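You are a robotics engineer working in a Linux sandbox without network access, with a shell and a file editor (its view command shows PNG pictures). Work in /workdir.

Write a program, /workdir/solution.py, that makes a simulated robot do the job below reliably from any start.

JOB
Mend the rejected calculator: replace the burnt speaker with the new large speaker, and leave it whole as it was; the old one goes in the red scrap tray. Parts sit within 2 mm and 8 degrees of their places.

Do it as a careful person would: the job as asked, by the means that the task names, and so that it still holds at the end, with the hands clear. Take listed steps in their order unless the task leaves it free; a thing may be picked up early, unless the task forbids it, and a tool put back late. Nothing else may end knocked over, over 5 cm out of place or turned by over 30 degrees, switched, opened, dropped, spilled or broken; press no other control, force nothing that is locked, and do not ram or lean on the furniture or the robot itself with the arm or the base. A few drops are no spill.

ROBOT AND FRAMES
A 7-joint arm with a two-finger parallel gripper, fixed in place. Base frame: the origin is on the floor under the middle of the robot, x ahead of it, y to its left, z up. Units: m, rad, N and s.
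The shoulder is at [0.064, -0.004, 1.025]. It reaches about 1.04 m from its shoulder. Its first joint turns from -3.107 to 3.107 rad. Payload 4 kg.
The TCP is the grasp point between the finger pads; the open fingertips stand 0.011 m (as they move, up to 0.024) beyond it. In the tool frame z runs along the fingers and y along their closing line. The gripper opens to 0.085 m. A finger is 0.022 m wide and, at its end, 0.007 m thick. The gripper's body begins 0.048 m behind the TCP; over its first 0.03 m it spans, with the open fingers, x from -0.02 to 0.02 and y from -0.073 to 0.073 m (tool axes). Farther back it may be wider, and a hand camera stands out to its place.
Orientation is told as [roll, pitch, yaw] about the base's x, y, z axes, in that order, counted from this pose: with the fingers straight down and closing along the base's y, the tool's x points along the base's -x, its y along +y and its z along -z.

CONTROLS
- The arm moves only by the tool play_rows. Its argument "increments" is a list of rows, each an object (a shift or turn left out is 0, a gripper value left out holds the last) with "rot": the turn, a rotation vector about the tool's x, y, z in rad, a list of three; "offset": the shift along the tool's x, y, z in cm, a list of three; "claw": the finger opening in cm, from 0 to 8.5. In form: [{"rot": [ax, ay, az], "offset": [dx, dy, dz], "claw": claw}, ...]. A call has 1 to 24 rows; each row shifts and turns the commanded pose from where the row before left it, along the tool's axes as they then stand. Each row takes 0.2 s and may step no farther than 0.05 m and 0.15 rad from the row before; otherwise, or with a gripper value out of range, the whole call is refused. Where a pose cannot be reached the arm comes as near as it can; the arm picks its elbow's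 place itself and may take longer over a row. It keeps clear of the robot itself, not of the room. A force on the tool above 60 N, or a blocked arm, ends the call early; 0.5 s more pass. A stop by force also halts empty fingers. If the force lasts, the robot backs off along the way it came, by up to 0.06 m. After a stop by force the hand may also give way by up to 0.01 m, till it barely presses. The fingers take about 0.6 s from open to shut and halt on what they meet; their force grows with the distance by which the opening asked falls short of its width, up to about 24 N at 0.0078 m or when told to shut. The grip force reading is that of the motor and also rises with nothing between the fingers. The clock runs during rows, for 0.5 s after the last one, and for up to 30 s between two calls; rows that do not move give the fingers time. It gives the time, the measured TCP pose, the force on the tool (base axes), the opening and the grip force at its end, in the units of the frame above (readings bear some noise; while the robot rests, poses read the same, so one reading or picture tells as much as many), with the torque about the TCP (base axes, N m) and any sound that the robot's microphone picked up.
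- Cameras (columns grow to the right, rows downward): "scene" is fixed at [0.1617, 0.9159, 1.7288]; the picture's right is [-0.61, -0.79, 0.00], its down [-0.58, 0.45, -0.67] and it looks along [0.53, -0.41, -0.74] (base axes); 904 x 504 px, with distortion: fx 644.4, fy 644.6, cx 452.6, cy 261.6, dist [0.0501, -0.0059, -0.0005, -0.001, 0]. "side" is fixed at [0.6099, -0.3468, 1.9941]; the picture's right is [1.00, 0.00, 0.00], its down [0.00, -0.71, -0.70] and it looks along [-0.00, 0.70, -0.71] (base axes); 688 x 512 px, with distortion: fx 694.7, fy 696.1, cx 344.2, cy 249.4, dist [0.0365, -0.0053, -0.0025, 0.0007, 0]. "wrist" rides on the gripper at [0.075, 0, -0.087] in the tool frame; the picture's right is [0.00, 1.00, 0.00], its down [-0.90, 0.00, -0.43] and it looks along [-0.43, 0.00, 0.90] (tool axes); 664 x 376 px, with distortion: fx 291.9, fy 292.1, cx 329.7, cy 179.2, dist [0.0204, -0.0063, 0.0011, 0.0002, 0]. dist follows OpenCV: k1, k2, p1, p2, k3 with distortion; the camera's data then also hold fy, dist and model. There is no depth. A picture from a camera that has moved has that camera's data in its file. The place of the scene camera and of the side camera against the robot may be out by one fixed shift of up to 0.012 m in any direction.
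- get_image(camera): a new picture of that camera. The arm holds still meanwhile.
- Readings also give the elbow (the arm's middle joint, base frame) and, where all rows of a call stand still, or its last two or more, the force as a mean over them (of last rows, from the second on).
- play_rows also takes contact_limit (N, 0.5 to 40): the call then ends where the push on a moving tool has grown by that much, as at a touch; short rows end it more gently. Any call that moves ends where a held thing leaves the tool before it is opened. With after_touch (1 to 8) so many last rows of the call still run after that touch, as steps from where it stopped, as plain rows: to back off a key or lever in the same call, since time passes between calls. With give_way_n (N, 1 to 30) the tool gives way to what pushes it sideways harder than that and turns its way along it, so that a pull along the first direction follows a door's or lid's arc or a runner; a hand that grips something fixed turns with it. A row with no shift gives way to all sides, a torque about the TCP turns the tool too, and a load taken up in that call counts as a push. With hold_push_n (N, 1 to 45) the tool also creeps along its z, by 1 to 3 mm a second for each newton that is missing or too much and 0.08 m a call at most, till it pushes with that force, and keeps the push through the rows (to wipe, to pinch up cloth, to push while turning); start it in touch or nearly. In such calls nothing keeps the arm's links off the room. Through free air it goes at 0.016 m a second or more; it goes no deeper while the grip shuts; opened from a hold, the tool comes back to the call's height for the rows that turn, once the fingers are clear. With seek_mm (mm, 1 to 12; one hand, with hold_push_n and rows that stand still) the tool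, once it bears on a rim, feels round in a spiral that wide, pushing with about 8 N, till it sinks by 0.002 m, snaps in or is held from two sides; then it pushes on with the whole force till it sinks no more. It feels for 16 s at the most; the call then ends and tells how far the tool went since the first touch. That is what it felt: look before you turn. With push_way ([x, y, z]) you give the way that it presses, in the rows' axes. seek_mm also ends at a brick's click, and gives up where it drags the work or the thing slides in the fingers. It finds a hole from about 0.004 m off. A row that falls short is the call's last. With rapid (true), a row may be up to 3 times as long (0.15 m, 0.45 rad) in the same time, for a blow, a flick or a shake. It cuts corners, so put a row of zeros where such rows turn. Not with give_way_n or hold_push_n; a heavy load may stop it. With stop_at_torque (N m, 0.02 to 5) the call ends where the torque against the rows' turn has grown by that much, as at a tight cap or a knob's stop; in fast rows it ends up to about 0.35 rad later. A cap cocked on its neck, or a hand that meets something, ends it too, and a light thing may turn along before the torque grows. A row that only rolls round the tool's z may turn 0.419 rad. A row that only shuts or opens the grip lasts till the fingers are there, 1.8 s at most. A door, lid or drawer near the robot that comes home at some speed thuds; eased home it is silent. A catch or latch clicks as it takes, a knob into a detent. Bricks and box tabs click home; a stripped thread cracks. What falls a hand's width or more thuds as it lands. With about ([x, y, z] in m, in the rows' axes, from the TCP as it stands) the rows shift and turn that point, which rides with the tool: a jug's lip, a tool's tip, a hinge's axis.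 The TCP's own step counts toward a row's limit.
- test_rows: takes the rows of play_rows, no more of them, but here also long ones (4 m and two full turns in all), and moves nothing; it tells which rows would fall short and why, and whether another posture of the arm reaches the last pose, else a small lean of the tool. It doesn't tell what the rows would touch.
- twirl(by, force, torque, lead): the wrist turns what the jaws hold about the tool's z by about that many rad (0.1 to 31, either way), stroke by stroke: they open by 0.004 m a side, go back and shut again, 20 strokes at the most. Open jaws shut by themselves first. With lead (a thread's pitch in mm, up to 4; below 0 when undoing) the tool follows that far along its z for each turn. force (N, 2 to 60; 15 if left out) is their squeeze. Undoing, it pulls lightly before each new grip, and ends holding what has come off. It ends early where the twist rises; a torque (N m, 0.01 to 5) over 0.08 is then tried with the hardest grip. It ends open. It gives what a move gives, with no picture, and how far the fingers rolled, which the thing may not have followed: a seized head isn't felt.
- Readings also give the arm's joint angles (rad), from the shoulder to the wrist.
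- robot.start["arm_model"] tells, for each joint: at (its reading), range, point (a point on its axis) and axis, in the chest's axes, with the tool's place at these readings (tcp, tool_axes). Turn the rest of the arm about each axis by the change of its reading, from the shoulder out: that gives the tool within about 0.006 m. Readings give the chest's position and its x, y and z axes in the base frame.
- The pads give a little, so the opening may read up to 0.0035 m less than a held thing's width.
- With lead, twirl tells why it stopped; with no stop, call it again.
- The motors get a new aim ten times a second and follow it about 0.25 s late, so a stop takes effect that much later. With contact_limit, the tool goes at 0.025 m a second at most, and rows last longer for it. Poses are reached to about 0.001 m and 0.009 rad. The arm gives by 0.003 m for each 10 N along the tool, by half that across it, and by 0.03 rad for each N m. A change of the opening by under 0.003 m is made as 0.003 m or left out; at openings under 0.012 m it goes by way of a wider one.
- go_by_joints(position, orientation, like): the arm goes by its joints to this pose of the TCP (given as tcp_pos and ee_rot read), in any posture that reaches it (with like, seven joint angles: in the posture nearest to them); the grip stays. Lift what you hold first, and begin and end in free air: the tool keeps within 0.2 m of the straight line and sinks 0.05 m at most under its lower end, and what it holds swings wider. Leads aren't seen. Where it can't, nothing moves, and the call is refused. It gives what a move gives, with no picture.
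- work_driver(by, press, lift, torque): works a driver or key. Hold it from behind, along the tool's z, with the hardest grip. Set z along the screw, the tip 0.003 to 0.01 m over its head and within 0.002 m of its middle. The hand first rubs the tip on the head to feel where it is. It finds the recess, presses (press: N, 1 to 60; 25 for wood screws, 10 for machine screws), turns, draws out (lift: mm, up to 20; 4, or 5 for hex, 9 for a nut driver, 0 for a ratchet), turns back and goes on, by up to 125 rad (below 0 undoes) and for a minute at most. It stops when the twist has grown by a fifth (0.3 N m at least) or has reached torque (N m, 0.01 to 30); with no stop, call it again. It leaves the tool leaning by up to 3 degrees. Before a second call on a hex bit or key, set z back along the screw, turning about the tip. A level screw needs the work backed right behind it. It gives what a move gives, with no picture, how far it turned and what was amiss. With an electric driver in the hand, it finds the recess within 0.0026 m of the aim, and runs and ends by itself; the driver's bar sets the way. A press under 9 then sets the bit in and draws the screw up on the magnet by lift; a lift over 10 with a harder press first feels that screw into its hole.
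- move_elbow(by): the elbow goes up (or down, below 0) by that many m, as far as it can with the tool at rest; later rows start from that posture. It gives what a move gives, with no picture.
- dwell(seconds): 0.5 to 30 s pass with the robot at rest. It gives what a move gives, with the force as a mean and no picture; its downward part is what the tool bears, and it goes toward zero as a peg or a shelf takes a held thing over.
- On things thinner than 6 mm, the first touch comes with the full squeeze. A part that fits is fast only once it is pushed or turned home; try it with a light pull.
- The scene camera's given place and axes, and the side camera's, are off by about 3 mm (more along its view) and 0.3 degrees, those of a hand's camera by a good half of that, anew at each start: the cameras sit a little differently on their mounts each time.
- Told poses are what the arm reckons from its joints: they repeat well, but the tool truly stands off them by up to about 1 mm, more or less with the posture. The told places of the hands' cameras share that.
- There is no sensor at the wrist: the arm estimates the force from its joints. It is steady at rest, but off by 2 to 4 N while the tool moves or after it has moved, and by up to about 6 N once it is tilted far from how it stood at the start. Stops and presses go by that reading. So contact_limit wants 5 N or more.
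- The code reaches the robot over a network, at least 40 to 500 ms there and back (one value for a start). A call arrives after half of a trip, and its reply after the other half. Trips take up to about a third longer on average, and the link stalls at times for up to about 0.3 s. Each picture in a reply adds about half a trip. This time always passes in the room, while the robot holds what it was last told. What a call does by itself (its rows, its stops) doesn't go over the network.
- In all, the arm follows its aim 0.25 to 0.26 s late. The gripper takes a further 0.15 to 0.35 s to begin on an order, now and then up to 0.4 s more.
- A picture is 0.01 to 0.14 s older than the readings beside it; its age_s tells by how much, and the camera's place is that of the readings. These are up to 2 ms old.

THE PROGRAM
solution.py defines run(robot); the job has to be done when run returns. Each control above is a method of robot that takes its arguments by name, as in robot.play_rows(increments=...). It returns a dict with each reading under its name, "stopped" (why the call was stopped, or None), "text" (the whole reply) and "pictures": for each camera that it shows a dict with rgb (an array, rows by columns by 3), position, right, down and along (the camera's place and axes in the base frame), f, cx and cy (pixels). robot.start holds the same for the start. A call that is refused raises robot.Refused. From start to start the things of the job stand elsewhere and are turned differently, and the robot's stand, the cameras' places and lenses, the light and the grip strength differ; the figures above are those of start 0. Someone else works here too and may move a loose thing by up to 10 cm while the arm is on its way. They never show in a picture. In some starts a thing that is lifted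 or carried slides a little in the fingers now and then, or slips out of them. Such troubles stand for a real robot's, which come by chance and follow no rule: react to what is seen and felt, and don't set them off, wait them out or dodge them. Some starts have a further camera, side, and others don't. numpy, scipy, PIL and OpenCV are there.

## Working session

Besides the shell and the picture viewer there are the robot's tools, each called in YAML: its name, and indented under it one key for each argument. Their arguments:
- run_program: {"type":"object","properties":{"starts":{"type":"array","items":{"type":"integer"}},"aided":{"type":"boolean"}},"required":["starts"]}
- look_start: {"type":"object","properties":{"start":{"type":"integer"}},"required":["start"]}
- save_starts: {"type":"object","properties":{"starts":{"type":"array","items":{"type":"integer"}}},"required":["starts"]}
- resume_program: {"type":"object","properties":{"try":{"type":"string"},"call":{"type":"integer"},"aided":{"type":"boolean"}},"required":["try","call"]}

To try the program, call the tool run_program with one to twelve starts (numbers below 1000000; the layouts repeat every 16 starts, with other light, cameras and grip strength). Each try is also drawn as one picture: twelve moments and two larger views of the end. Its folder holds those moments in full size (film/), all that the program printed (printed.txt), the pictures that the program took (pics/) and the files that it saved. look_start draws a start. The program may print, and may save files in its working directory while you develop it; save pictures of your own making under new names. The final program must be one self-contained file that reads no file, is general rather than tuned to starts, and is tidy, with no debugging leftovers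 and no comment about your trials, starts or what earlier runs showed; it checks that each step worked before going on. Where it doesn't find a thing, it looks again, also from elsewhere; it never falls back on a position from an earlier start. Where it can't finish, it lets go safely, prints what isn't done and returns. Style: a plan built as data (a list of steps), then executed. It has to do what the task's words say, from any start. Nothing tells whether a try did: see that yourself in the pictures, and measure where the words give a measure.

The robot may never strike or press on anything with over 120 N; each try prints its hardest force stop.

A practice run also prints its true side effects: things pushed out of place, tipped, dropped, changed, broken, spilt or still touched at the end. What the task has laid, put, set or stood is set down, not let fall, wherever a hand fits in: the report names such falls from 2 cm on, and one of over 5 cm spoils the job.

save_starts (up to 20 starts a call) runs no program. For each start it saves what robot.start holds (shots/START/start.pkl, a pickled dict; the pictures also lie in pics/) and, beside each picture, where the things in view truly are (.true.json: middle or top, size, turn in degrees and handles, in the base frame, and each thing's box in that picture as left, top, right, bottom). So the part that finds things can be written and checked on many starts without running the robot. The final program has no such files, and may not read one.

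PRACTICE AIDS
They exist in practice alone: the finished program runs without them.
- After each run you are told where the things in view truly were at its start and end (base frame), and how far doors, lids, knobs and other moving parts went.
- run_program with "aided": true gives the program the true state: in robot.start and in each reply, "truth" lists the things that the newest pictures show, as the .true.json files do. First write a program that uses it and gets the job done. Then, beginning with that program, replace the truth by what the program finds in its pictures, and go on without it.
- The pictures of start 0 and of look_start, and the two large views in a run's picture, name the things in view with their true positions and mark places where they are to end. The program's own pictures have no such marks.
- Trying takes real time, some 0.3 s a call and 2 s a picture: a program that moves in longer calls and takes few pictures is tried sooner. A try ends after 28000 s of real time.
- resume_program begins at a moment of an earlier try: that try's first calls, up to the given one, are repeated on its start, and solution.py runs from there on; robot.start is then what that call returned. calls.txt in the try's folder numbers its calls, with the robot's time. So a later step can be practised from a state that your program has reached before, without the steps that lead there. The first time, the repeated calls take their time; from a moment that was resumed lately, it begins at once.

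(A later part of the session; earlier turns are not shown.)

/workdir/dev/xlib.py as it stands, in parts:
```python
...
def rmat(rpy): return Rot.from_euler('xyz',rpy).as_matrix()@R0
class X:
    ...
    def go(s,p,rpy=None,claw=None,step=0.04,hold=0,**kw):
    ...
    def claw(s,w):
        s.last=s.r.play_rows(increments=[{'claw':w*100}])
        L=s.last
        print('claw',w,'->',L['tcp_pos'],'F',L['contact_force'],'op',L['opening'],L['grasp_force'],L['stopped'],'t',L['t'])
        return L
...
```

```bash
cd /workdir; grep -v "^[a-l] \[" runs/003_start0/printed.txt | cut -c1-260; cat > dev/mont.py <<'EOF'
import sys,pickle,cv2,numpy as np
d=sys.argv[1]; names=sys.argv[2].split(','); cols=int(sys.argv[3]) if len(sys.argv)>3 else 3; sc=float(sys.argv[4]) if len(sys.argv)>4 else 1
ims=[]
for n in names:
    r=pickle.load(open(f'{d}/{n}.pkl','rb'))
    p=list(r['pictures'].values())[0] if 'pictures' in r else r
    im=cv2.resize(p['rgb'][:,:,::-1],(int(664*sc),int(376*sc)),interpolation=cv2.INTER_CUBIC)
    cv2.putText(im,n,(5,20),0,0.7,(0,255,255),2); ims.append(im)
while len(ims)%cols: ims.append(ims[0]*0)
cv2.imwrite('/workdir/pics/z.png',np.vstack([np.hstack(ims[i:i+cols]) for i in range(0,len(ims),cols)]))
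EOF
python3 dev/mont.py runs/003_start0 a,b,c,d,e,f,g,h,i,j,k,l
```

```text
go [0.463 0.52  0.95 ] -> [0.4629, 0.5196, 0.9505] [0.002, 0.0, -0.785] F [-1.4, 0.8, 1.3] op 0.0851 0.2 None t 2.2 None
go [0.463 0.52  0.95 ] -> [0.4629, 0.5194, 0.9499] [0.002, 0.0, -0.785] F [0.2, -0.5, -0.1] op 0.0851 0.0 None t 3.2 None
go [0.463 0.52  0.95 ] -> [0.4629, 0.5194, 0.9501] [0.002, 0.0, -0.785] F [0.2, -0.5, -0.1] op 0.0851 0.0 None t 4.0 None
go [0.463 0.52  0.95 ] -> [0.4628, 0.5194, 0.95] [0.002, 0.0, -0.785] F [0.2, -0.5, -0.1] op 0.0851 0.1 None t 4.8 None
go [0.463 0.52  0.86 ] -> [0.4635, 0.5196, 0.8602] [-0.002, -0.002, -0.784] F [2.4, -1.6, -0.1] op 0.0403 0.0 None t 6.5 None
go [0.463 0.52  0.84 ] -> [0.4637, 0.5198, 0.8407] [-0.002, -0.002, -0.784] F [0.8, -1.2, -0.9] op 0.0305 0.1 None t 7.9 None
go [0.463 0.52  0.826] -> [0.4635, 0.5196, 0.8266] [-0.003, -0.002, -0.784] F [-1.2, -1.3, 1.0] op 0.0305 0.1 None t 9.3 None
claw 0.0 -> [0.4635, 0.5196, 0.8266] F [-1.3, -2.0, 1.1] op 0.012 23.9 None t 10.7
go [0.463 0.52  0.8  ] -> [0.4635, 0.5196, 0.8266] [-0.002, -0.002, -0.784] F [-0.9, -1.9, 1.2] op 0.012 23.6 stopped in row 3: the force on the tool changed by as much as was asked; the commanded pose now lies on the row's line, as far along as the tool got t
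t: 12.0
tcp_pos: [0.4635, 0.5196, 0.8266]
ee_rot: [-0.002, -0.002, -0.784]
contact_force: [-0.9, -1.9, 1.2]
moment: [0.18, -0.24, 0.0]
opening: 0.012
grasp_force: 23.6
joint angles: [0.939, 1.033, 0.082, 0.874, -0.072, 1.239, 1.484]
elbow: [0.278, 0.2891, 1.2401]
joints allow a turn about the tool's z of: [4.887, -1.745]
chest position: [-0.0003, -0.0, 1.0247]
chest axes: [[1.0, 0.0, 0.0], [0.0, 1.0, 0.0], [0.0, 0.0, 1.0]]
stopped in row 3: the force on the tool changed by as much as was asked; the commanded pose now lies on the row's line, as far along as the tool got
go [0.463 0.52  0.85 ] -> [0.4629, 0.52, 0.8496] [-0.002, -0.003, -0.784] F [0.1, -2.7, -3.3] op 0.012 23.9 None t 12.9 None
claw 0.03 -> [0.463, 0.52, 0.85] F [0.4, -1.3, 0.6] op 0.03 0.1 None t 14.2
go [0.463  0.52   0.8245] -> [0.4629, 0.5199, 0.8236] [-0.003, -0.003, -0.784] F [-0.7, -2.4, 1.5] op 0.03 0.0 None t 15.4 None
claw 0.0 -> [0.4629, 0.5198, 0.8241] F [0.4, -1.4, 1.1] op 0.012 23.6 None t 17.0
go [0.463 0.52  0.835] -> [0.4628, 0.5196, 0.8334] [0.005, -0.002, -0.784] F [-0.6, -1.5, -3.2] op 0.012 23.3 None t 18.5 None
t: 18.5
tcp_pos: [0.4628, 0.5196, 0.8334]
ee_rot: [0.005, -0.002, -0.784]
contact_force: [-0.6, -1.5, -3.2]
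moment: [0.18, 0.02, 0.02]
opening: 0.012
grasp_force: 23.3
joint angles: [0.937, 1.019, 0.073, 0.883, -0.063, 1.236, 1.478]
elbow: [0.2769, 0.286, 1.2451]
joints allow a turn about the tool's z of: [4.887, -1.745]
chest position: [-0.0002, 0.0001, 1.0247]
chest axes: [[1.0, 0.0, -0.0001], [0.0, 1.0, -0.0001], [0.0001, 0.0001, 1.0]]
go [0.463 0.52  0.88 ] -> [0.4627, 0.5195, 0.8796] [-0.003, -0.002, -0.785] F [0.4, -0.3, -3.5] op 0.012 24.1 None t 19.7 None
go [0.3074 0.6049 0.88  ] -> [0.3076, 0.6048, 0.8792] [-0.002, -0.005, -0.785] F [-0.6, 0.0, -3.3] op 0.012 23.8 None t 21.5 None
go [0.3074 0.6049 0.8   ] -> [0.3076, 0.6078, 0.8211] [0.009, -0.002, -0.784] F [-3.4, -10.2, 26.8] op 0.012 24.1 None t 22.7 None
go [0.3074 0.6049 0.77  ] -> [0.3078, 0.6083, 0.8211] [0.007, -0.002, -0.782] F [-1.8, -2.6, 0.7] op 0.012 23.9 stopped in row 3: the force on the tool changed by as much as was asked; the commanded pose now lies on the row's line, as far along as the tool got
t: 23.8
tcp_pos: [0.3078, 0.6083, 0.8211]
ee_rot: [0.007, -0.002, -0.782]
contact_force: [-1.8, -2.6, 0.7]
moment: [0.26, -0.07, 0.0]
opening: 0.012
grasp_force: 23.9
joint angles: [1.21, 1.03, 0.066, 0.902, -0.058, 1.206, 1.204]
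elbow: [0.1929, 0.335, 1.241]
joints allow a turn about the tool's z of: [4.712, -2.094]
chest position: [0.0001, 0.0, 1.0249]
chest axes: [[1.0, 0.0, 0.0], [0.0, 1.0, 0.0], [0.0, 0.0, 1.0]]
stopped in row 3: the force on the tool changed by as much as was asked; the commanded pose now lies on the row's line, as far along as the tool got
claw 0.03 -> [0.3078, 0.6083, 0.8211] F [-1.4, -0.1, 0.4] op 0.03 0.1 None t 25.4
go [0.3074 0.6049 0.86  ] -> [0.3075, 0.6041, 0.8592] [0.007, -0.002, -0.782] F [-0.2, -0.3, -0.5] op 0.03 0.0 None t 26.4 None
go [0.463 0.52  0.86 ] -> [0.4627, 0.52, 0.8596] [0.005, 0.0, -0.78] F [-0.9, -0.8, 2.1] op 0.0851 0.2 None t 28.1 None
go [0.463 0.52  0.83 ] -> [0.4624, 0.5201, 0.8292] [0.005, -0.004, -0.78] F [0.2, -0.8, 1.6] op 0.0851 0.0 None t 29.2 None
go [0.463 0.52  0.84 ] -> [0.463, 0.5198, 0.8394] [0.0, 0.0, -2.356] F [0.1, 0.2, 0.1] op 0.0851 0.0 None t 32.8 None
go [0.463 0.52  0.84 ] -> [0.4632, 0.5198, 0.8395] [0.003, 0.002, -0.783] F [-2.0, -0.3, 1.1] op 0.0851 0.0 None t 36.4 None
```

View /workdir/pics/z.png

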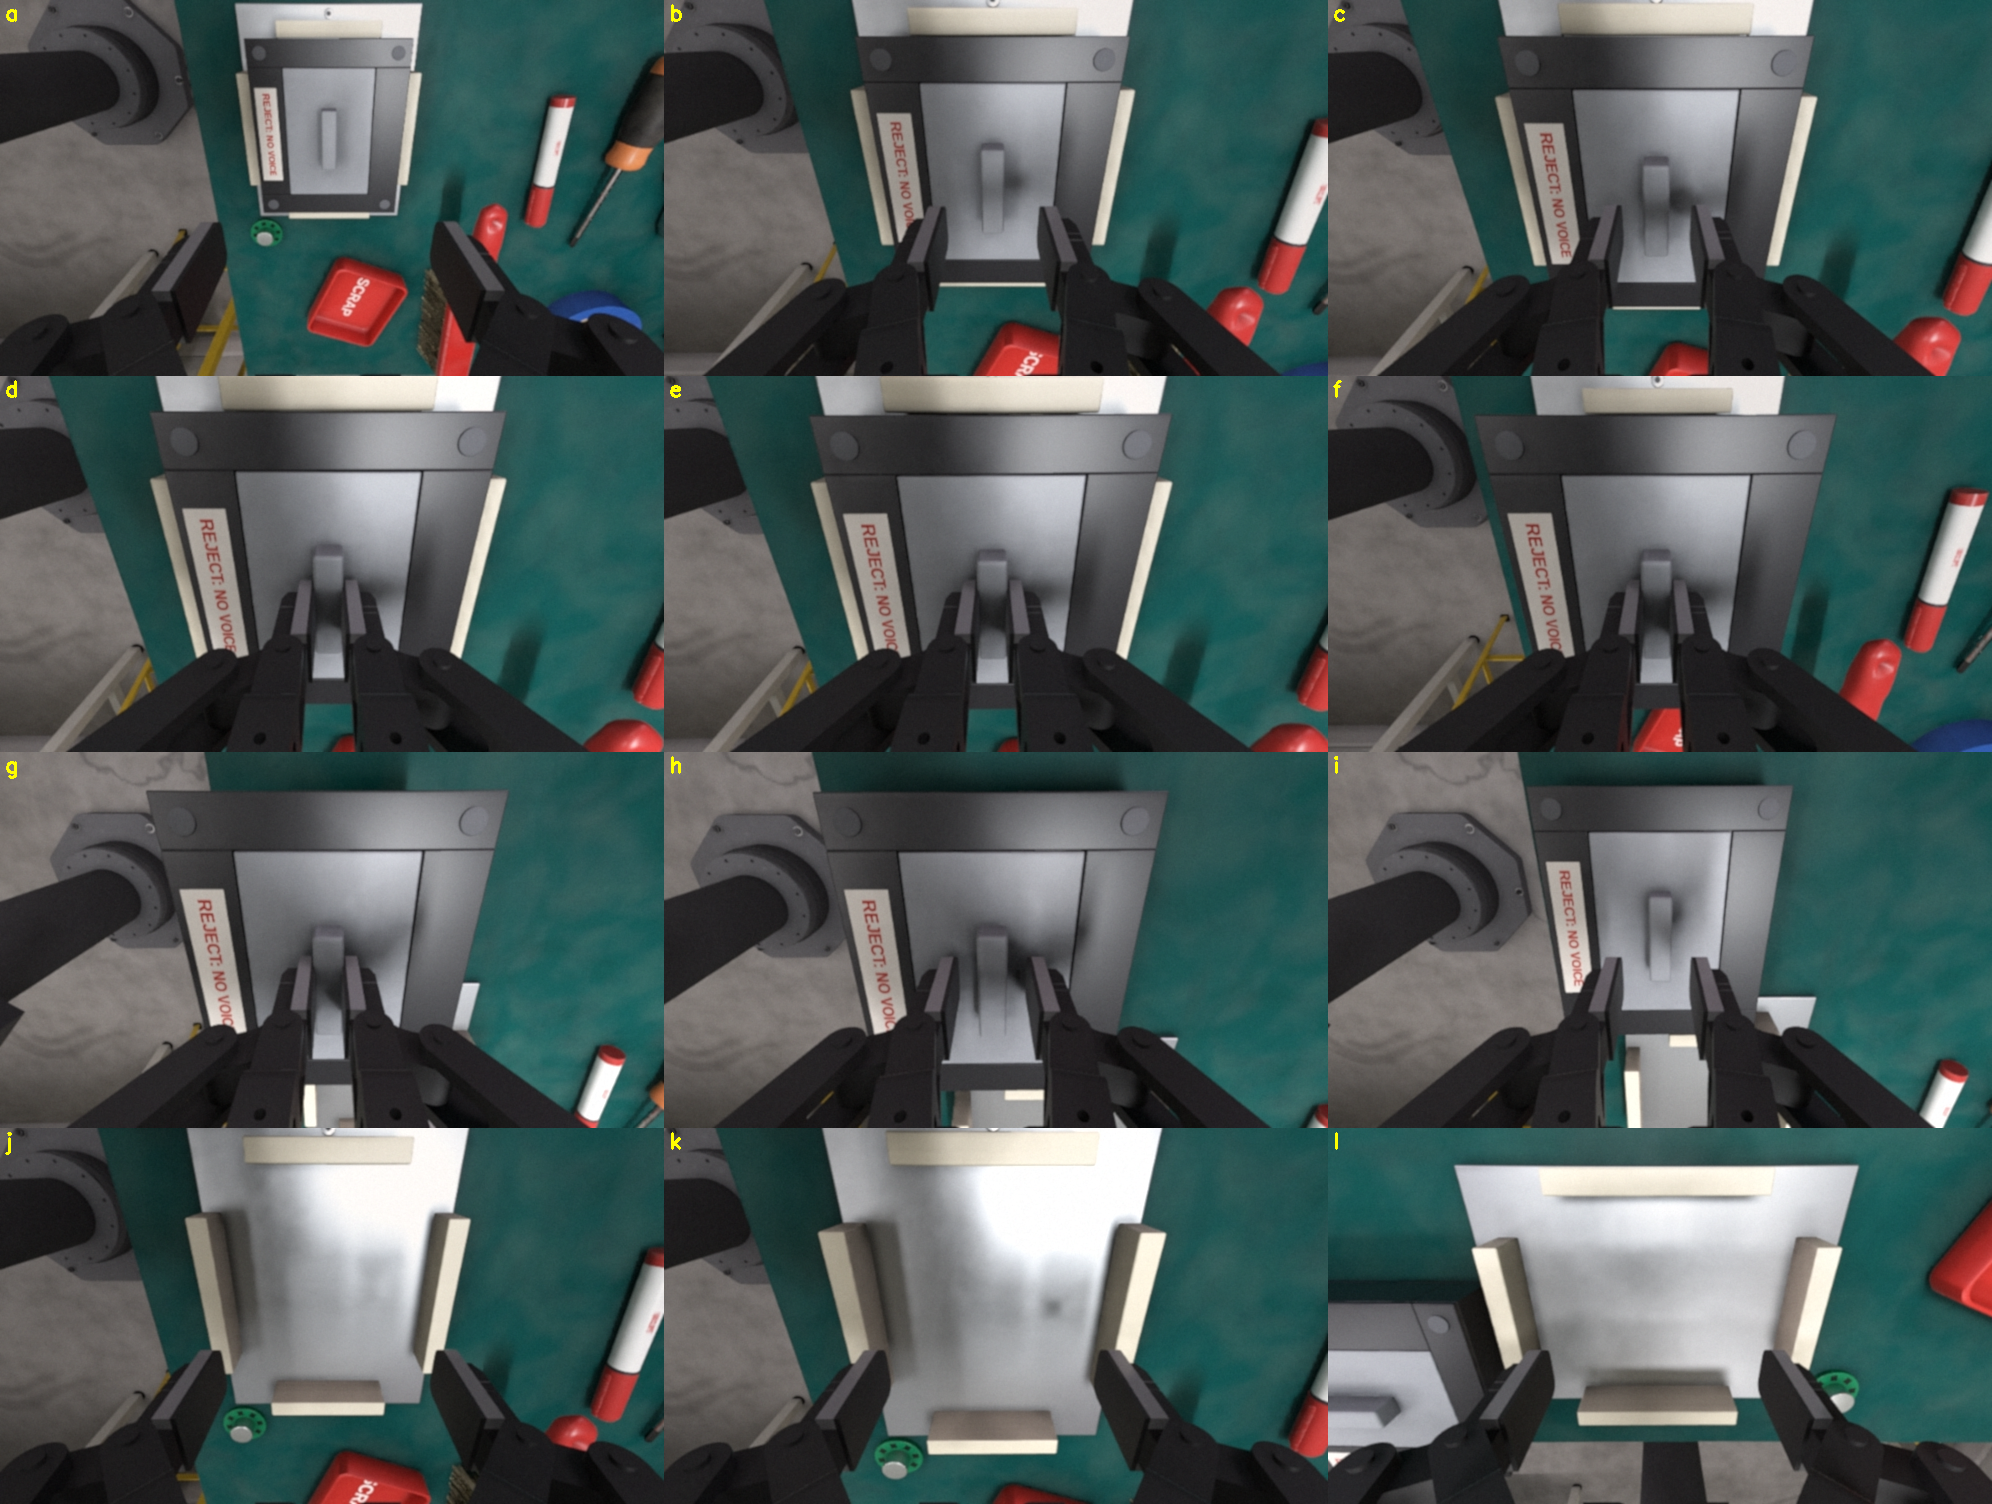

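```bash
cd /workdir; cat >> dev/xlib.py <<'EOF'
def show(r,names=('service hatch','rejected calculator')):
    for t in r['truth']:
        if np.linalg.norm(np.array(t.get('centre',t.get('top')))[:2]-np.array([0.42,0.52]))<0.3 and not any(w in t['name'] for w in('marker','brush','tray','drawer','fan','screwd','plier','tape','bin')):
            print('    ',t['name'],t.get('centre'),t.get('size'),t.get('yaw'),t.get('tilt'),t.get('foot_top_z'),t.get('handles',''))
EOF
cat > dev/e3.py <<'EOF'
def run(robot):
    x=X(robot)
    T={t['name']:t for t in robot.start['truth']}
    c=np.array(T['service hatch']['centre']); c[2]=0
    a=np.radians(-45)
    u=np.array([np.cos(a),np.sin(a),0]); v=np.array([-np.sin(a),np.cos(a),0]); z=np.array([0,0,1.])
    def P(uu,vv,zz): return c+uu*u+vv*v+zz*z
    def pic(n):
        r=x.pic(n); print(n); show(r)
    x.go(P(0,0,0.9),[0,0,a],claw=0.03)
    x.go(P(0,0,0.8255),step=0.02,hold=2); print(robot.dwell(seconds=1)['contact_force'])
    x.claw(0.0); pic('a')
    for k,h in enumerate([0.827,0.829,0.831,0.835,0.84]):
        x.go(P(0,0,h),step=0.001,hold=3); print(x.last['text'].split('\n')[-1]); pic('b%d'%k)
    print(robot.dwell(seconds=5)['text']); pic('c')
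EOF
cat dev/xlib.py dev/e3.py > solution.py
```

```text
(no output)
```

run_program:
  starts: [0]
  aided: true

```text
start 0: the program ran to its end; ended at 24 s after 17 calls; force stops 0; side effects: rp hatch is still touched; picture: runs/004_start0/film.png
truly, at the start (base frame, m): large speaker middle [0.501, 0.382, 0.767], turned -126.0 degrees; service hatch middle [0.463, 0.52, 0.804], turned -45.0 degrees; red scrap tray top [0.643, 0.385, 0.764], turned -67.0 degrees; rejected calculator middle [0.463, 0.52, 0.783], turned -45.0 degrees; scrap tray middle [0.643, 0.385, 0.772], turned -67.0 degrees
truly, at the end (base frame, m): large speaker middle [0.501, 0.382, 0.767], turned -126.0 degrees; service hatch middle [0.463, 0.52, 0.818], turned -45.0 degrees; red scrap tray top [0.643, 0.385, 0.764], turned -67.0 degrees; rejected calculator middle [0.463, 0.52, 0.796], turned -45.0 degrees; marker pen middle [0.643, 0.644, 0.769], turned -39.0 degrees; scrap tray middle [0.643, 0.385, 0.772], turned -67.0 degrees; hand brush middle [0.7, 0.488, 0.799], turned -42.0 degrees; cross screwdriver middle [0.693, 0.693, 0.775], turned -49.0 degrees; pliers middle [0.745, 0.743, 0.768], turned -37.0 degrees; top drawer unit drawer middle [0.546, 0.631, 0.503], slid to 0.0 (shut 0.0, open 0.455); desk fan speed dial middle [0.473, 0.908, 0.807], turned to 0.0 degrees (shut 0.0, open 120.0); desk fan middle [0.542, 0.92, 0.959], turned -80.0 degrees; masking tape middle [0.891, 0.566, 0.772], turned -45.0 degrees; desk fan vanes middle [0.501, 0.913, 1.025], turned to 0.0 degrees (shut 0.0, open 180.0)
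truly, parts that move: desk fan speed dial turns from 0 (shut) to 120 (open) degrees: 0 at the start, 0 to 0 on the way, 0 at the end; desk fan vanes turns from 0 (shut) to 180 (open) degrees: 0 at the start, 0 to 0 on the way, 0 at the end; top drawer unit drawer slides from 0 (shut) to 455 (open) mm: 0 at the start, 0 to 0 on the way, 0 at the end
79] [0.002, 0.0, -0.783] F [0.6, -1.8, -3.4] op 0.012 23.5 None t 10.7 None
chest axes: [[1.0, 0.0, -0.0001], [0.0, 1.0, -0.0001], [0.0001, 0.0001, 1.0]]
b1
     large speaker [0.501, 0.382, 0.767] [0.036, 0.036, 0.014] -126.0 0 [0.76, 0.774] 
     service hatch [0.463, 0.52, 0.806] [0.109, 0.071, 0.016] -45.0 0 [0.798, 0.814] 
     rejected calculator [0.463, 0.52, 0.785] [0.15, 0.125, 0.035] -45.0 0 [0.767, 0.802] 
go [0.463 0.52  0.831] -> [0.4634, 0.5194, 0.8304] [0.002, 0.0, -0.783] F [1.2, -0.1, -2.6] op 0.012 24.0 None t 12.7 None
chest axes: [[1.0, 0.0, -0.0001], [0.0, 1.0, -0.0001], [0.0001, 0.0001, 1.0]]
b2
     large speaker [0.501, 0.382, 0.767] [0.036, 0.036, 0.014] -126.0 0 [0.76, 0.774] 
     service hatch [0.463, 0.52, 0.809] [0.109, 0.071, 0.016] -45.0 0 [0.801, 0.817] 
     rejected calculator [0.463, 0.52, 0.787] [0.15, 0.125, 0.035] -45.0 0 [0.769, 0.805] 
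go [0.463 0.52  0.835] -> [0.4638, 0.5197, 0.8346] [0.002, 0.0, -0.783] F [0.6, -2.0, -2.7] op 0.012 23.6 None t 15.1 None
chest axes: [[1.0, 0.0, 0.0], [0.0, 1.0, -0.0001], [0.0, 0.0001, 1.0]]
b3
     large speaker [0.501, 0.382, 0.767] [0.036, 0.036, 0.014] -126.0 0 [0.76, 0.774] 
     service hatch [0.463, 0.52, 0.813] [0.109, 0.071, 0.016] -45.0 0 [0.805, 0.821] 
     rejected calculator [0.463, 0.52, 0.791] [0.15, 0.125, 0.035] -45.0 0 [0.774, 0.809] 
go [0.463 0.52  0.84 ] -> [0.4639, 0.5193, 0.8395] [0.002, 0.0, -0.783] F [-1.3, -1.4, -5.1] op 0.012 23.7 None t 17.6 None
chest axes: [[1.0, 0.0, -0.0001], [0.0, 1.0, -0.0001], [0.0001, 0.0001, 1.0]]
b4
     large speaker [0.501, 0.382, 0.767] [0.036, 0.036, 0.014] -126.0 0 [0.76, 0.774] 
     service hatch [0.463, 0.52, 0.818] [0.109, 0.071, 0.016] -45.0 0 [0.81, 0.826] 
     rejected calculator [0.463, 0.52, 0.796] [0.15, 0.125, 0.035] -45.0 0 [0.778, 0.814] 
t: 23.4
tcp_pos: [0.4639, 0.5192, 0.8394]
ee_rot: [0.002, 0.0, -0.783]
contact_force: [-1.3, -1.3, -5.1]
mean force: [-1.31, -1.33, -5.15]
moment: [0.27, -0.24, -0.01]
opening: 0.012
grasp_force: 23.1
joint angles: [0.939, 1.018, 0.087, 0.866, -0.077, 1.258, 1.489]
elbow: [0.2759, 0.2862, 1.245]
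chest position: [-0.0003, 0.0001, 1.0247]
chest axes: [[1.0, 0.0, -0.0001], [0.0, 1.0, -0.0001], [0.0001, 0.0001, 1.0]]
c
     large speaker [0.501, 0.382, 0.767] [0.036, 0.036, 0.014] -126.0 0 [0.76, 0.774] 
     service hatch [0.463, 0.52, 0.818] [0.109, 0.071, 0.016] -45.0 0 [0.81, 0.826] 
     rejected calculator [0.463, 0.52, 0.796] [0.15, 0.125, 0.035] -45.0 0 [0.778, 0.814]
```

```bash
cd /workdir; cat runs/004_start0/printed.txt
```

```text
go [0.463 0.52  0.9  ] -> [0.4629, 0.5205, 0.9003] [-0.007, -0.002, -0.783] F [-1.0, 0.8, 1.2] op 0.0305 0.0 None t 2.2 None
go [0.463  0.52   0.8255] -> [0.4635, 0.5198, 0.8256] [0.002, 0.0, -0.783] F [1.0, -1.2, 1.3] op 0.0305 0.1 None t 4.0 None
[1.0, -1.3, 1.3]
claw 0.0 -> [0.4635, 0.5198, 0.8258] F [0.0, -1.6, 1.6] op 0.012 23.9 None t 7.0
a
     large speaker [0.501, 0.382, 0.767] [0.036, 0.036, 0.014] -126.0 0 [0.76, 0.774] 
     service hatch [0.463, 0.52, 0.804] [0.109, 0.071, 0.016] -45.0 0 [0.796, 0.812] 
     rejected calculator [0.463, 0.52, 0.783] [0.15, 0.125, 0.035] -45.0 0 [0.765, 0.8] 
go [0.463 0.52  0.827] -> [0.4635, 0.5198, 0.8258] [0.002, 0.0, -0.783] F [0.3, -1.1, -1.0] op 0.012 24.1 None t 8.8 None
chest axes: [[1.0, 0.0, 0.0], [0.0, 1.0, 0.0], [0.0, 0.0, 1.0]]
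b0
     large speaker [0.501, 0.382, 0.767] [0.036, 0.036, 0.014] -126.0 0 [0.76, 0.774] 
     service hatch [0.463, 0.52, 0.804] [0.109, 0.071, 0.016] -45.0 0 [0.796, 0.812] 
     rejected calculator [0.463, 0.52, 0.783] [0.15, 0.125, 0.035] -45.0 0 [0.765, 0.8] 
go [0.463 0.52  0.829] -> [0.4632, 0.5195, 0.8279] [0.002, 0.0, -0.783] F [0.6, -1.8, -3.4] op 0.012 23.5 None t 10.7 None
chest axes: [[1.0, 0.0, -0.0001], [0.0, 1.0, -0.0001], [0.0001, 0.0001, 1.0]]
b1
     large speaker [0.501, 0.382, 0.767] [0.036, 0.036, 0.014] -126.0 0 [0.76, 0.774] 
     service hatch [0.463, 0.52, 0.806] [0.109, 0.071, 0.016] -45.0 0 [0.798, 0.814] 
     rejected calculator [0.463, 0.52, 0.785] [0.15, 0.125, 0.035] -45.0 0 [0.767, 0.802] 
go [0.463 0.52  0.831] -> [0.4634, 0.5194, 0.8304] [0.002, 0.0, -0.783] F [1.2, -0.1, -2.6] op 0.012 24.0 None t 12.7 None
chest axes: [[1.0, 0.0, -0.0001], [0.0, 1.0, -0.0001], [0.0001, 0.0001, 1.0]]
b2
     large speaker [0.501, 0.382, 0.767] [0.036, 0.036, 0.014] -126.0 0 [0.76, 0.774] 
     service hatch [0.463, 0.52, 0.809] [0.109, 0.071, 0.016] -45.0 0 [0.801, 0.817] 
     rejected calculator [0.463, 0.52, 0.787] [0.15, 0.125, 0.035] -45.0 0 [0.769, 0.805] 
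go [0.463 0.52  0.835] -> [0.4638, 0.5197, 0.8346] [0.002, 0.0, -0.783] F [0.6, -2.0, -2.7] op 0.012 23.6 None t 15.1 None
chest axes: [[1.0, 0.0, 0.0], [0.0, 1.0, -0.0001], [0.0, 0.0001, 1.0]]
b3
     large speaker [0.501, 0.382, 0.767] [0.036, 0.036, 0.014] -126.0 0 [0.76, 0.774] 
     service hatch [0.463, 0.52, 0.813] [0.109, 0.071, 0.016] -45.0 0 [0.805, 0.821] 
     rejected calculator [0.463, 0.52, 0.791] [0.15, 0.125, 0.035] -45.0 0 [0.774, 0.809] 
go [0.463 0.52  0.84 ] -> [0.4639, 0.5193, 0.8395] [0.002, 0.0, -0.783] F [-1.3, -1.4, -5.1] op 0.012 23.7 None t 17.6 None
chest axes: [[1.0, 0.0, -0.0001], [0.0, 1.0, -0.0001], [0.0001, 0.0001, 1.0]]
b4
     large speaker [0.501, 0.382, 0.767] [0.036, 0.036, 0.014] -126.0 0 [0.76, 0.774] 
     service hatch [0.463, 0.52, 0.818] [0.109, 0.071, 0.016] -45.0 0 [0.81, 0.826] 
     rejected calculator [0.463, 0.52, 0.796] [0.15, 0.125, 0.035] -45.0 0 [0.778, 0.814] 
t: 23.4
tcp_pos: [0.4639, 0.5192, 0.8394]
ee_rot: [0.002, 0.0, -0.783]
contact_force: [-1.3, -1.3, -5.1]
mean force: [-1.31, -1.33, -5.15]
moment: [0.27, -0.24, -0.01]
opening: 0.012
grasp_force: 23.1
joint angles: [0.939, 1.018, 0.087, 0.866, -0.077, 1.258, 1.489]
elbow: [0.2759, 0.2862, 1.245]
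chest position: [-0.0003, 0.0001, 1.0247]
chest axes: [[1.0, 0.0, -0.0001], [0.0, 1.0, -0.0001], [0.0001, 0.0001, 1.0]]
c
     large speaker [0.501, 0.382, 0.767] [0.036, 0.036, 0.014] -126.0 0 [0.76, 0.774] 
     service hatch [0.463, 0.52, 0.818] [0.109, 0.071, 0.016] -45.0 0 [0.81, 0.826] 
     rejected calculator [0.463, 0.52, 0.796] [0.15, 0.125, 0.035] -45.0 0 [0.778, 0.814] 
```

```bash
cd /workdir; cat > dev/e4.py <<'EOF'
def run(robot):
    x=X(robot)
    c=np.array([0.463,0.52,0])
    a=np.radians(-45)
    u=np.array([np.cos(a),np.sin(a),0]); v=np.array([-np.sin(a),np.cos(a),0]); z=np.array([0,0,1.])
    def P(uu,vv,zz): return c+uu*u+vv*v+zz*z
    x.p=P(0,0,0.8255); x.R=rmat([0,0,a])
    def pic(n):
        r=x.pic(n); print(n); show(r)
    def tx():
        L=x.last; print('     moment',L['moment'],[l for l in L['text'].split('\n') if 'sound' in l or 'click' in l or 'heard' in l])
    for k in range(1,9):
        x.go(P(0,0.001*k,0.8255),step=0.001,hold=1); tx()
        if np.dot(x.last['contact_force'],v)<-14: break
    pic('a')
    for j in range(1,12):
        x.go(P(0,0.001*k,0.8255+0.001*j),step=0.001,hold=1); tx()
        if j%2==1: pic('b%d'%j)
EOF
cat dev/xlib.py dev/e4.py > solution.py; cat runs/004_start0/calls.txt | head -5
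```

```text
1 2.2 s play_rows
2 4.0 s play_rows
3 5.6 s dwell
4 7.0 s play_rows
5 7.1 s get_image
```

resume_program:
  try: "004_start0"
  call: 4
  aided: true

```text
start 0: the program ran to its end; ended at 29 s after 25 calls; force stops 0; side effects: rp hatch is still touched; picture: runs/005_start0/film.png
truly, at the start (base frame, m): large speaker middle [0.501, 0.382, 0.767], turned -126.0 degrees; service hatch middle [0.463, 0.52, 0.804], turned -45.0 degrees; red scrap tray top [0.643, 0.385, 0.764], turned -67.0 degrees; rejected calculator middle [0.463, 0.52, 0.783], turned -45.0 degrees; scrap tray middle [0.643, 0.385, 0.772], turned -67.0 degrees
truly, at the end (base frame, m): large speaker middle [0.501, 0.382, 0.767], turned -126.0 degrees; voice board middle [0.463, 0.52, 0.791], turned -45.0 degrees; service hatch middle [0.468, 0.525, 0.814], turned -45.0 degrees; red scrap tray top [0.643, 0.385, 0.764], turned -67.0 degrees; rejected calculator middle [0.463, 0.52, 0.783], turned -45.0 degrees; marker pen middle [0.643, 0.644, 0.769], turned -39.0 degrees; scrap tray middle [0.643, 0.385, 0.772], turned -67.0 degrees; hand brush middle [0.7, 0.488, 0.799], turned -42.0 degrees; cross screwdriver middle [0.693, 0.693, 0.775], turned -49.0 degrees; pliers middle [0.745, 0.743, 0.768], turned -37.0 degrees; top drawer unit drawer middle [0.546, 0.631, 0.503], slid to 0.0 (shut 0.0, open 0.455); desk fan speed dial middle [0.473, 0.908, 0.807], turned to 0.0 degrees (shut 0.0, open 120.0); desk fan middle [0.542, 0.92, 0.959], turned -80.0 degrees; masking tape middle [0.891, 0.566, 0.772], turned -45.0 degrees; desk fan vanes middle [0.501, 0.913, 1.025], turned to 0.0 degrees (shut 0.0, open 180.0)
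truly, parts that move: desk fan speed dial turns from 0 (shut) to 120 (open) degrees: 0 at the start, 0 to 0 on the way, 0 at the end; desk fan vanes turns from 0 (shut) to 180 (open) degrees: 0 at the start, 0 to 0 on the way, 0 at the end; top drawer unit drawer slides from 0 (shut) to 455 (open) mm: 0 at the start, 0 to 0 on the way, 0 at the end
109, 0.071, 0.016] -45.0 0 [0.796, 0.813] 
     rejected calculator [0.463, 0.52, 0.783] [0.15, 0.125, 0.035] -45.0 0 [0.765, 0.801] 
go [0.4679 0.5249 0.8295] -> [0.4641, 0.5204, 0.826] [-0.017, 0.0, -0.784] F [-7.0, -8.3, 0.0] op 0.012 23.8 None t 19.8 None
     moment [0.03, 0.1, 0.15] []
go [0.4679 0.5249 0.8305] -> [0.4641, 0.5204, 0.8261] [-0.017, 0.0, -0.784] F [-7.1, -8.3, 0.0] op 0.012 23.4 None t 21.0 None
     moment [0.04, 0.08, 0.15] []
b5
     large speaker [0.501, 0.382, 0.767] [0.036, 0.036, 0.014] -126.0 0 [0.76, 0.774] 
     service hatch [0.463, 0.52, 0.805] [0.109, 0.071, 0.016] -45.0 0 [0.796, 0.813] 
     rejected calculator [0.463, 0.52, 0.783] [0.15, 0.125, 0.035] -45.0 0 [0.765, 0.801] 
go [0.4679 0.5249 0.8315] -> [0.4642, 0.5204, 0.8269] [-0.019, 0.0, -0.784] F [-8.2, -9.8, -3.3] op 0.012 23.9 None t 22.4 None
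     moment [0.23, -0.02, 0.11] []
go [0.4679 0.5249 0.8325] -> [0.4643, 0.5205, 0.8274] [-0.021, 0.0, -0.784] F [-8.6, -10.2, -3.3] op 0.012 23.3 None t 23.6 None
     moment [0.25, -0.04, 0.12] []
b7
     large speaker [0.501, 0.382, 0.767] [0.036, 0.036, 0.014] -126.0 0 [0.76, 0.774] 
     service hatch [0.463, 0.521, 0.806] [0.109, 0.071, 0.016] -45.0 2 [0.797, 0.815] 
     rejected calculator [0.463, 0.52, 0.784] [0.15, 0.125, 0.035] -45.0 2 [0.765, 0.804] 
go [0.4679 0.5249 0.8335] -> [0.4644, 0.5206, 0.828] [-0.021, 0.0, -0.784] F [-7.3, -8.9, -4.0] op 0.012 23.6 None t 24.9 None
     moment [0.16, 0.1, 0.1] []
go [0.4679 0.5249 0.8345] -> [0.4644, 0.5206, 0.8281] [-0.021, 0.0, -0.784] F [-7.4, -9.0, -4.7] op 0.012 24.1 None t 26.1 None
     moment [0.18, 0.08, 0.1] []
b9
     large speaker [0.501, 0.382, 0.767] [0.036, 0.036, 0.014] -126.0 0 [0.76, 0.774] 
     service hatch [0.464, 0.521, 0.806] [0.109, 0.071, 0.016] -45.0 2 [0.797, 0.816] 
     rejected calculator [0.463, 0.52, 0.785] [0.15, 0.125, 0.035] -45.0 2 [0.765, 0.805] 
go [0.4679 0.5249 0.8355] -> [0.4689, 0.5246, 0.835] [0.002, 0.0, -0.784] F [0.7, -0.7, 0.2] op 0.012 23.3 None t 27.5 None
     moment [0.17, 0.06, 0.14] ['heard: pop']
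go [0.4679 0.5249 0.8365] -> [0.4689, 0.5244, 0.8361] [0.002, 0.0, -0.784] F [0.9, -1.3, 0.9] op 0.012 24.0 None t 28.7 None
     moment [0.28, 0.09, 0.13] []
b11
     large speaker [0.501, 0.382, 0.767] [0.036, 0.036, 0.014] -126.0 0 [0.76, 0.774] 
     service hatch [0.468, 0.525, 0.814] [0.109, 0.071, 0.016] -45.0 1 [0.806, 0.823] 
     rejected calculator [0.463, 0.52, 0.783] [0.15, 0.125, 0.035] -45.0 0 [0.765, 0.8]
```

```bash
cd /workdir; cat runs/005*/printed.txt | grep -v "large speaker"
```

```text
go [0.4637 0.5207 0.8255] -> [0.4637, 0.5198, 0.8257] [0.002, 0.0, -0.783] F [-1.6, -3.5, 2.1] op 0.012 23.9 None t 8.2 None
     moment [0.29, -0.1, 0.16] []
go [0.4644 0.5214 0.8255] -> [0.4637, 0.5198, 0.8257] [0.0, 0.0, -0.783] F [-3.0, -5.3, 2.7] op 0.012 24.1 None t 9.2 None
     moment [0.3, -0.11, 0.16] []
go [0.4651 0.5221 0.8255] -> [0.4638, 0.5199, 0.8257] [-0.003, 0.0, -0.784] F [-4.1, -6.8, 3.4] op 0.012 23.7 None t 10.2 None
     moment [0.27, -0.06, 0.16] []
go [0.4658 0.5228 0.8255] -> [0.4638, 0.5199, 0.8257] [-0.005, 0.0, -0.784] F [-5.8, -8.7, 4.3] op 0.012 23.8 None t 11.2 None
     moment [0.23, -0.04, 0.16] []
go [0.4665 0.5235 0.8255] -> [0.4638, 0.5199, 0.8257] [-0.005, 0.0, -0.784] F [-5.7, -8.8, 4.2] op 0.012 23.8 None t 12.4 None
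     moment [0.22, -0.03, 0.16] []
go [0.4672 0.5242 0.8255] -> [0.4639, 0.52, 0.8257] [-0.009, 0.0, -0.784] F [-7.9, -10.0, 4.7] op 0.012 24.0 None t 13.5 None
     moment [0.19, -0.01, 0.14] []
go [0.4679 0.5249 0.8255] -> [0.4639, 0.52, 0.8257] [-0.012, 0.0, -0.784] F [-9.0, -11.3, 5.1] op 0.012 24.0 None t 14.5 None
     moment [0.17, 0.01, 0.15] []
a
     service hatch [0.463, 0.52, 0.804] [0.109, 0.071, 0.016] -45.0 0 [0.796, 0.812] 
     rejected calculator [0.463, 0.52, 0.783] [0.15, 0.125, 0.035] -45.0 0 [0.765, 0.8] 
go [0.4679 0.5249 0.8265] -> [0.464, 0.5201, 0.8257] [-0.012, 0.0, -0.784] F [-8.5, -10.7, 3.8] op 0.012 24.2 None t 15.8 None
     moment [0.17, 0.01, 0.15] []
b1
     service hatch [0.463, 0.52, 0.804] [0.109, 0.071, 0.016] -45.0 0 [0.796, 0.812] 
     rejected calculator [0.463, 0.52, 0.783] [0.15, 0.125, 0.035] -45.0 0 [0.765, 0.8] 
go [0.4679 0.5249 0.8275] -> [0.464, 0.5201, 0.8257] [-0.014, 0.0, -0.784] F [-8.0, -9.9, 2.4] op 0.012 24.1 None t 17.2 None
     moment [0.16, 0.02, 0.16] []
go [0.4679 0.5249 0.8285] -> [0.464, 0.5201, 0.8259] [-0.016, 0.0, -0.784] F [-7.5, -9.2, 1.2] op 0.012 23.6 None t 18.4 None
     moment [0.12, 0.05, 0.16] []
b3
     service hatch [0.463, 0.52, 0.804] [0.109, 0.071, 0.016] -45.0 0 [0.796, 0.813] 
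     rejected calculator [0.463, 0.52, 0.783] [0.15, 0.125, 0.035] -45.0 0 [0.765, 0.801] 
go [0.4679 0.5249 0.8295] -> [0.4641, 0.5204, 0.826] [-0.017, 0.0, -0.784] F [-7.0, -8.3, 0.0] op 0.012 23.8 None t 19.8 None
     moment [0.03, 0.1, 0.15] []
go [0.4679 0.5249 0.8305] -> [0.4641, 0.5204, 0.8261] [-0.017, 0.0, -0.784] F [-7.1, -8.3, 0.0] op 0.012 23.4 None t 21.0 None
     moment [0.04, 0.08, 0.15] []
b5
     service hatch [0.463, 0.52, 0.805] [0.109, 0.071, 0.016] -45.0 0 [0.796, 0.813] 
     rejected calculator [0.463, 0.52, 0.783] [0.15, 0.125, 0.035] -45.0 0 [0.765, 0.801] 
go [0.4679 0.5249 0.8315] -> [0.4642, 0.5204, 0.8269] [-0.019, 0.0, -0.784] F [-8.2, -9.8, -3.3] op 0.012 23.9 None t 22.4 None
     moment [0.23, -0.02, 0.11] []
go [0.4679 0.5249 0.8325] -> [0.4643, 0.5205, 0.8274] [-0.021, 0.0, -0.784] F [-8.6, -10.2, -3.3] op 0.012 23.3 None t 23.6 None
     moment [0.25, -0.04, 0.12] []
b7
     service hatch [0.463, 0.521, 0.806] [0.109, 0.071, 0.016] -45.0 2 [0.797, 0.815] 
     rejected calculator [0.463, 0.52, 0.784] [0.15, 0.125, 0.035] -45.0 2 [0.765, 0.804] 
go [0.4679 0.5249 0.8335] -> [0.4644, 0.5206, 0.828] [-0.021, 0.0, -0.784] F [-7.3, -8.9, -4.0] op 0.012 23.6 None t 24.9 None
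     moment [0.16, 0.1, 0.1] []
go [0.4679 0.5249 0.8345] -> [0.4644, 0.5206, 0.8281] [-0.021, 0.0, -0.784] F [-7.4, -9.0, -4.7] op 0.012 24.1 None t 26.1 None
     moment [0.18, 0.08, 0.1] []
b9
     service hatch [0.464, 0.521, 0.806] [0.109, 0.071, 0.016] -45.0 2 [0.797, 0.816] 
     rejected calculator [0.463, 0.52, 0.785] [0.15, 0.125, 0.035] -45.0 2 [0.765, 0.805] 
go [0.4679 0.5249 0.8355] -> [0.4689, 0.5246, 0.835] [0.002, 0.0, -0.784] F [0.7, -0.7, 0.2] op 0.012 23.3 None t 27.5 None
     moment [0.17, 0.06, 0.14] ['heard: pop']
go [0.4679 0.5249 0.8365] -> [0.4689, 0.5244, 0.8361] [0.002, 0.0, -0.784] F [0.9, -1.3, 0.9] op 0.012 24.0 None t 28.7 None
     moment [0.28, 0.09, 0.13] []
b11
     service hatch [0.468, 0.525, 0.814] [0.109, 0.071, 0.016] -45.0 1 [0.806, 0.823] 
     rejected calculator [0.463, 0.52, 0.783] [0.15, 0.125, 0.035] -45.0 0 [0.765, 0.8] 
```

```bash
cd /workdir; cat >> dev/xlib.py <<'EOF'
class Cx(X):
    def __init__(s,robot,c=(0.463,0.52)):
        X.__init__(s,robot); s.c=np.array([c[0],c[1],0.]); s.a=np.radians(-45); a=s.a
        s.u=np.array([np.cos(a),np.sin(a),0]); s.v=np.array([-np.sin(a),np.cos(a),0]); s.z=np.array([0,0,1.])
    def P(s,uu,vv,zz): return s.c+uu*s.u+vv*s.v+zz*s.z
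    def g(s,uu,vv,zz,dy=None,**k):
        L=s.go(s.P(uu,vv,zz),None if dy is None else [0,0,s.a+np.radians(dy)],**k)
        d=np.array(L['tcp_pos'])-s.c; F=np.array(L['contact_force'])
        print('      uvz',round(d@s.u*1000,1),round(d@s.v*1000,1),round(d[2]*1000,1),'Fuvz',round(F@s.u,1),round(F@s.v,1),F[2],'M',L['moment'],L.get('heard',''))
        return L
    def pc(s,n,cam='wrist'):
        r=s.pic(n,cam); print(n); show(r); return r
EOF
cat > dev/e5.py <<'EOF'
def run(robot):
    x=Cx(robot); x.p=x.P(0,0.007,0.8365); x.R=rmat([0,0,x.a])
    x.g(0,0,0.87); x.pc('a')
    x.g(-0.17,-0.03,0.87)
    x.g(-0.17,-0.03,0.80)
    x.g(-0.17,-0.03,0.78,step=0.005,contact_limit=6)
    x.pc('b')
    x.claw(0.03); x.pc('c')
    x.g(-0.17,-0.03,0.86); x.pc('d')
    x.g(0,0,0.86,claw=0.085,dy=0); x.pc('e')
    x.g(0,0,0.83); x.pc('f')
    x.g(0,0,0.83,dy=-90); x.pc('g')
    x.g(0,-0.05,0.83,dy=-90); x.pc('h')
    x.g(0,0,0.85,dy=0)
EOF
cat dev/xlib.py dev/e5.py > solution.py; tail -3 runs/005_start0/calls.txt
```

```text
27 27.5 s play_rows
28 28.7 s play_rows
29 28.8 s get_image
```

resume_program:
  try: "005_start0"
  call: 28
  aided: true

```text
start 0: the program ran to its end; ended at 48 s after 19 calls; force stops 0; side effects: none; picture: runs/006_start0/film.png
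truly, at the start (base frame, m): large speaker middle [0.501, 0.382, 0.767], turned -126.0 degrees; service hatch middle [0.463, 0.52, 0.804], turned -45.0 degrees; red scrap tray top [0.643, 0.385, 0.764], turned -67.0 degrees; rejected calculator middle [0.463, 0.52, 0.783], turned -45.0 degrees; scrap tray middle [0.643, 0.385, 0.772], turned -67.0 degrees
truly, at the end (base frame, m): large speaker middle [0.501, 0.382, 0.767], turned -126.0 degrees; voice board middle [0.463, 0.52, 0.791], turned -45.0 degrees; service hatch middle [0.322, 0.619, 0.768], turned -45.0 degrees; red scrap tray top [0.643, 0.385, 0.764], turned -67.0 degrees; rejected calculator middle [0.463, 0.52, 0.783], turned -45.0 degrees; marker pen middle [0.643, 0.644, 0.769], turned -39.0 degrees; scrap tray middle [0.643, 0.385, 0.772], turned -67.0 degrees; hand brush middle [0.7, 0.488, 0.799], turned -42.0 degrees; cross screwdriver middle [0.693, 0.693, 0.775], turned -49.0 degrees; pliers middle [0.745, 0.743, 0.768], turned -37.0 degrees; top drawer unit drawer middle [0.546, 0.631, 0.503], slid to 0.0 (shut 0.0, open 0.455); desk fan speed dial middle [0.473, 0.908, 0.807], turned to 0.0 degrees (shut 0.0, open 120.0); desk fan middle [0.542, 0.92, 0.959], turned -80.0 degrees; desk fan vanes middle [0.501, 0.913, 1.025], turned to 0.0 degrees (shut 0.0, open 180.0); masking tape middle [0.891, 0.566, 0.772], turned -45.0 degrees
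truly, parts that move: desk fan speed dial turns from 0 (shut) to 120 (open) degrees: 0 at the start, 0 to 0 on the way, 0 at the end; desk fan vanes turns from 0 (shut) to 180 (open) degrees: 0 at the start, 0 to 0 on the way, 0 at the end; top drawer unit drawer slides from 0 (shut) to 455 (open) mm: 0 at the start, 0 to 0 on the way, 0 at the end
6 ] -> [0.4626, 0.5198, 0.8606] [-0.002, -0.002, -0.787] F [0.0, -2.4, 1.7] op 0.0851 0.0 None t 38.5 None
      uvz -0.1 -0.4 860.6 Fuvz 1.7 -1.7 1.7 M [0.34, -0.04, -0.03] 
e
     large speaker [0.501, 0.382, 0.767] [0.036, 0.036, 0.014] -126.0 0 [0.76, 0.774] 
     voice board [0.463, 0.52, 0.791] [0.098, 0.036, 0.01] -45.0 0 [0.786, 0.796] 
     service hatch [0.322, 0.619, 0.768] [0.109, 0.071, 0.016] -45.0 0 [0.76, 0.776] 
     rejected calculator [0.463, 0.52, 0.783] [0.15, 0.125, 0.035] -45.0 0 [0.765, 0.8] 
go [0.463 0.52  0.83 ] -> [0.4623, 0.5199, 0.8304] [-0.002, -0.002, -0.787] F [1.0, -1.6, 1.6] op 0.0851 0.0 None t 39.7 None
      uvz -0.4 -0.6 830.4 Fuvz 1.8 -0.4 1.6 M [0.28, 0.1, 0.04] 
f
     large speaker [0.501, 0.382, 0.767] [0.036, 0.036, 0.014] -126.0 0 [0.76, 0.774] 
     voice board [0.463, 0.52, 0.791] [0.098, 0.036, 0.01] -45.0 0 [0.786, 0.796] 
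     service hatch [0.322, 0.619, 0.768] [0.109, 0.071, 0.016] -45.0 0 [0.76, 0.776] 
     rejected calculator [0.463, 0.52, 0.783] [0.15, 0.125, 0.035] -45.0 0 [0.765, 0.8] 
go [0.463 0.52  0.83 ] -> [0.4625, 0.5199, 0.8308] [-0.002, -0.003, -2.358] F [0.8, -1.4, 1.1] op 0.0851 0.1 None t 43.2 None
      uvz -0.3 -0.4 830.8 Fuvz 1.6 -0.4 1.1 M [0.19, -0.06, 0.13] 
g
     large speaker [0.501, 0.382, 0.767] [0.036, 0.036, 0.014] -126.0 0 [0.76, 0.774] 
     speaker retainer [0.463, 0.52, 0.779] [0.068, 0.028, 0.01] -45.0 0 [0.774, 0.784] 
     voice board [0.463, 0.52, 0.791] [0.098, 0.036, 0.01] -45.0 0 [0.786, 0.796] 
     service hatch [0.322, 0.619, 0.768] [0.109, 0.071, 0.016] -45.0 0 [0.76, 0.776] 
     burnt speaker [0.463, 0.52, 0.777] [0.036, 0.036, 0.014] -45.0 0 [0.77, 0.784] 
     rejected calculator [0.463, 0.52, 0.783] [0.15, 0.125, 0.035] -45.0 0 [0.765, 0.8] 
go [0.4276 0.4846 0.83  ] -> [0.427, 0.4853, 0.8307] [-0.002, 0.0, -2.355] F [1.1, -1.2, -0.4] op 0.0851 0.1 None t 44.4 None
      uvz -0.9 -50.0 830.7 Fuvz 1.6 -0.1 -0.4 M [0.23, 0.14, 0.14] 
h
     large speaker [0.501, 0.382, 0.767] [0.036, 0.036, 0.014] -126.0 0 [0.76, 0.774] 
     voice board [0.463, 0.52, 0.791] [0.098, 0.036, 0.01] -45.0 0 [0.786, 0.796] 
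     service hatch [0.322, 0.619, 0.768] [0.109, 0.071, 0.016] -45.0 0 [0.76, 0.776] 
     rejected calculator [0.463, 0.52, 0.783] [0.15, 0.125, 0.035] -45.0 0 [0.765, 0.8] 
go [0.463 0.52  0.85 ] -> [0.4627, 0.5206, 0.8504] [0.0, 0.0, -0.79] F [0.1, -1.8, -0.7] op 0.0851 0.1 None t 48.1 None
      uvz -0.6 0.2 850.4 Fuvz 1.3 -1.2 -0.7 M [0.31, 0.0, -0.03]
```

```bash
cd /workdir; head -24 runs/006*/printed.txt | grep -v "^     [a-z]"; python3 dev/mont.py runs/006_start0 a,d,e,f,g,h 2 1.5
```

```text
go [0.463 0.52  0.87 ] -> [0.463, 0.5195, 0.8696] [0.002, 0.0, -0.782] F [0.2, 0.3, 0.3] op 0.012 23.9 None t 29.5 None
      uvz 0.4 -0.4 869.6 Fuvz -0.1 0.4 0.3 M [0.07, 0.0, -0.11] 
a
go [0.3216 0.619  0.87  ] -> [0.3225, 0.619, 0.8691] [0.001, -0.004, -0.784] F [-0.4, -0.8, -1.6] op 0.012 23.9 None t 31.3 None
      uvz -169.4 -29.3 869.1 Fuvz 0.3 -0.8 -1.6 M [0.03, -0.09, -0.04] 
go [0.3216 0.619  0.8   ] -> [0.3222, 0.6186, 0.8002] [0.004, 0.0, -0.784] F [2.9, -2.8, 0.0] op 0.012 23.3 None t 32.3 None
      uvz -169.3 -29.8 800.2 Fuvz 4.0 0.1 0.0 M [0.38, 0.46, -0.01] 
go [0.3216 0.619  0.78  ] -> [0.3222, 0.6186, 0.7899] [0.002, 0.0, -0.784] F [0.6, -0.2, 0.3] op 0.012 23.6 stopped in row 4: the force on the tool changed by as much as was asked; the commanded pose now lies on the row's line, as far along as the tool got t 33.8 None
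      uvz -169.3 -29.8 789.9 Fuvz 0.6 0.3 0.3 M [0.12, 0.07, 0.01] 
b
claw 0.03 -> [0.3222, 0.6186, 0.7898] F [0.5, -0.3, 0.6] op 0.03 0.1 None t 35.1
c
go [0.3216 0.619  0.86  ] -> [0.321, 0.6192, 0.8602] [0.004, 0.0, -0.784] F [-1.7, -0.3, 0.4] op 0.03 0.1 None t 36.3 None
      uvz -170.6 -30.3 860.2 Fuvz -1.0 -1.4 0.4 M [0.02, -0.28, 0.11] 
```

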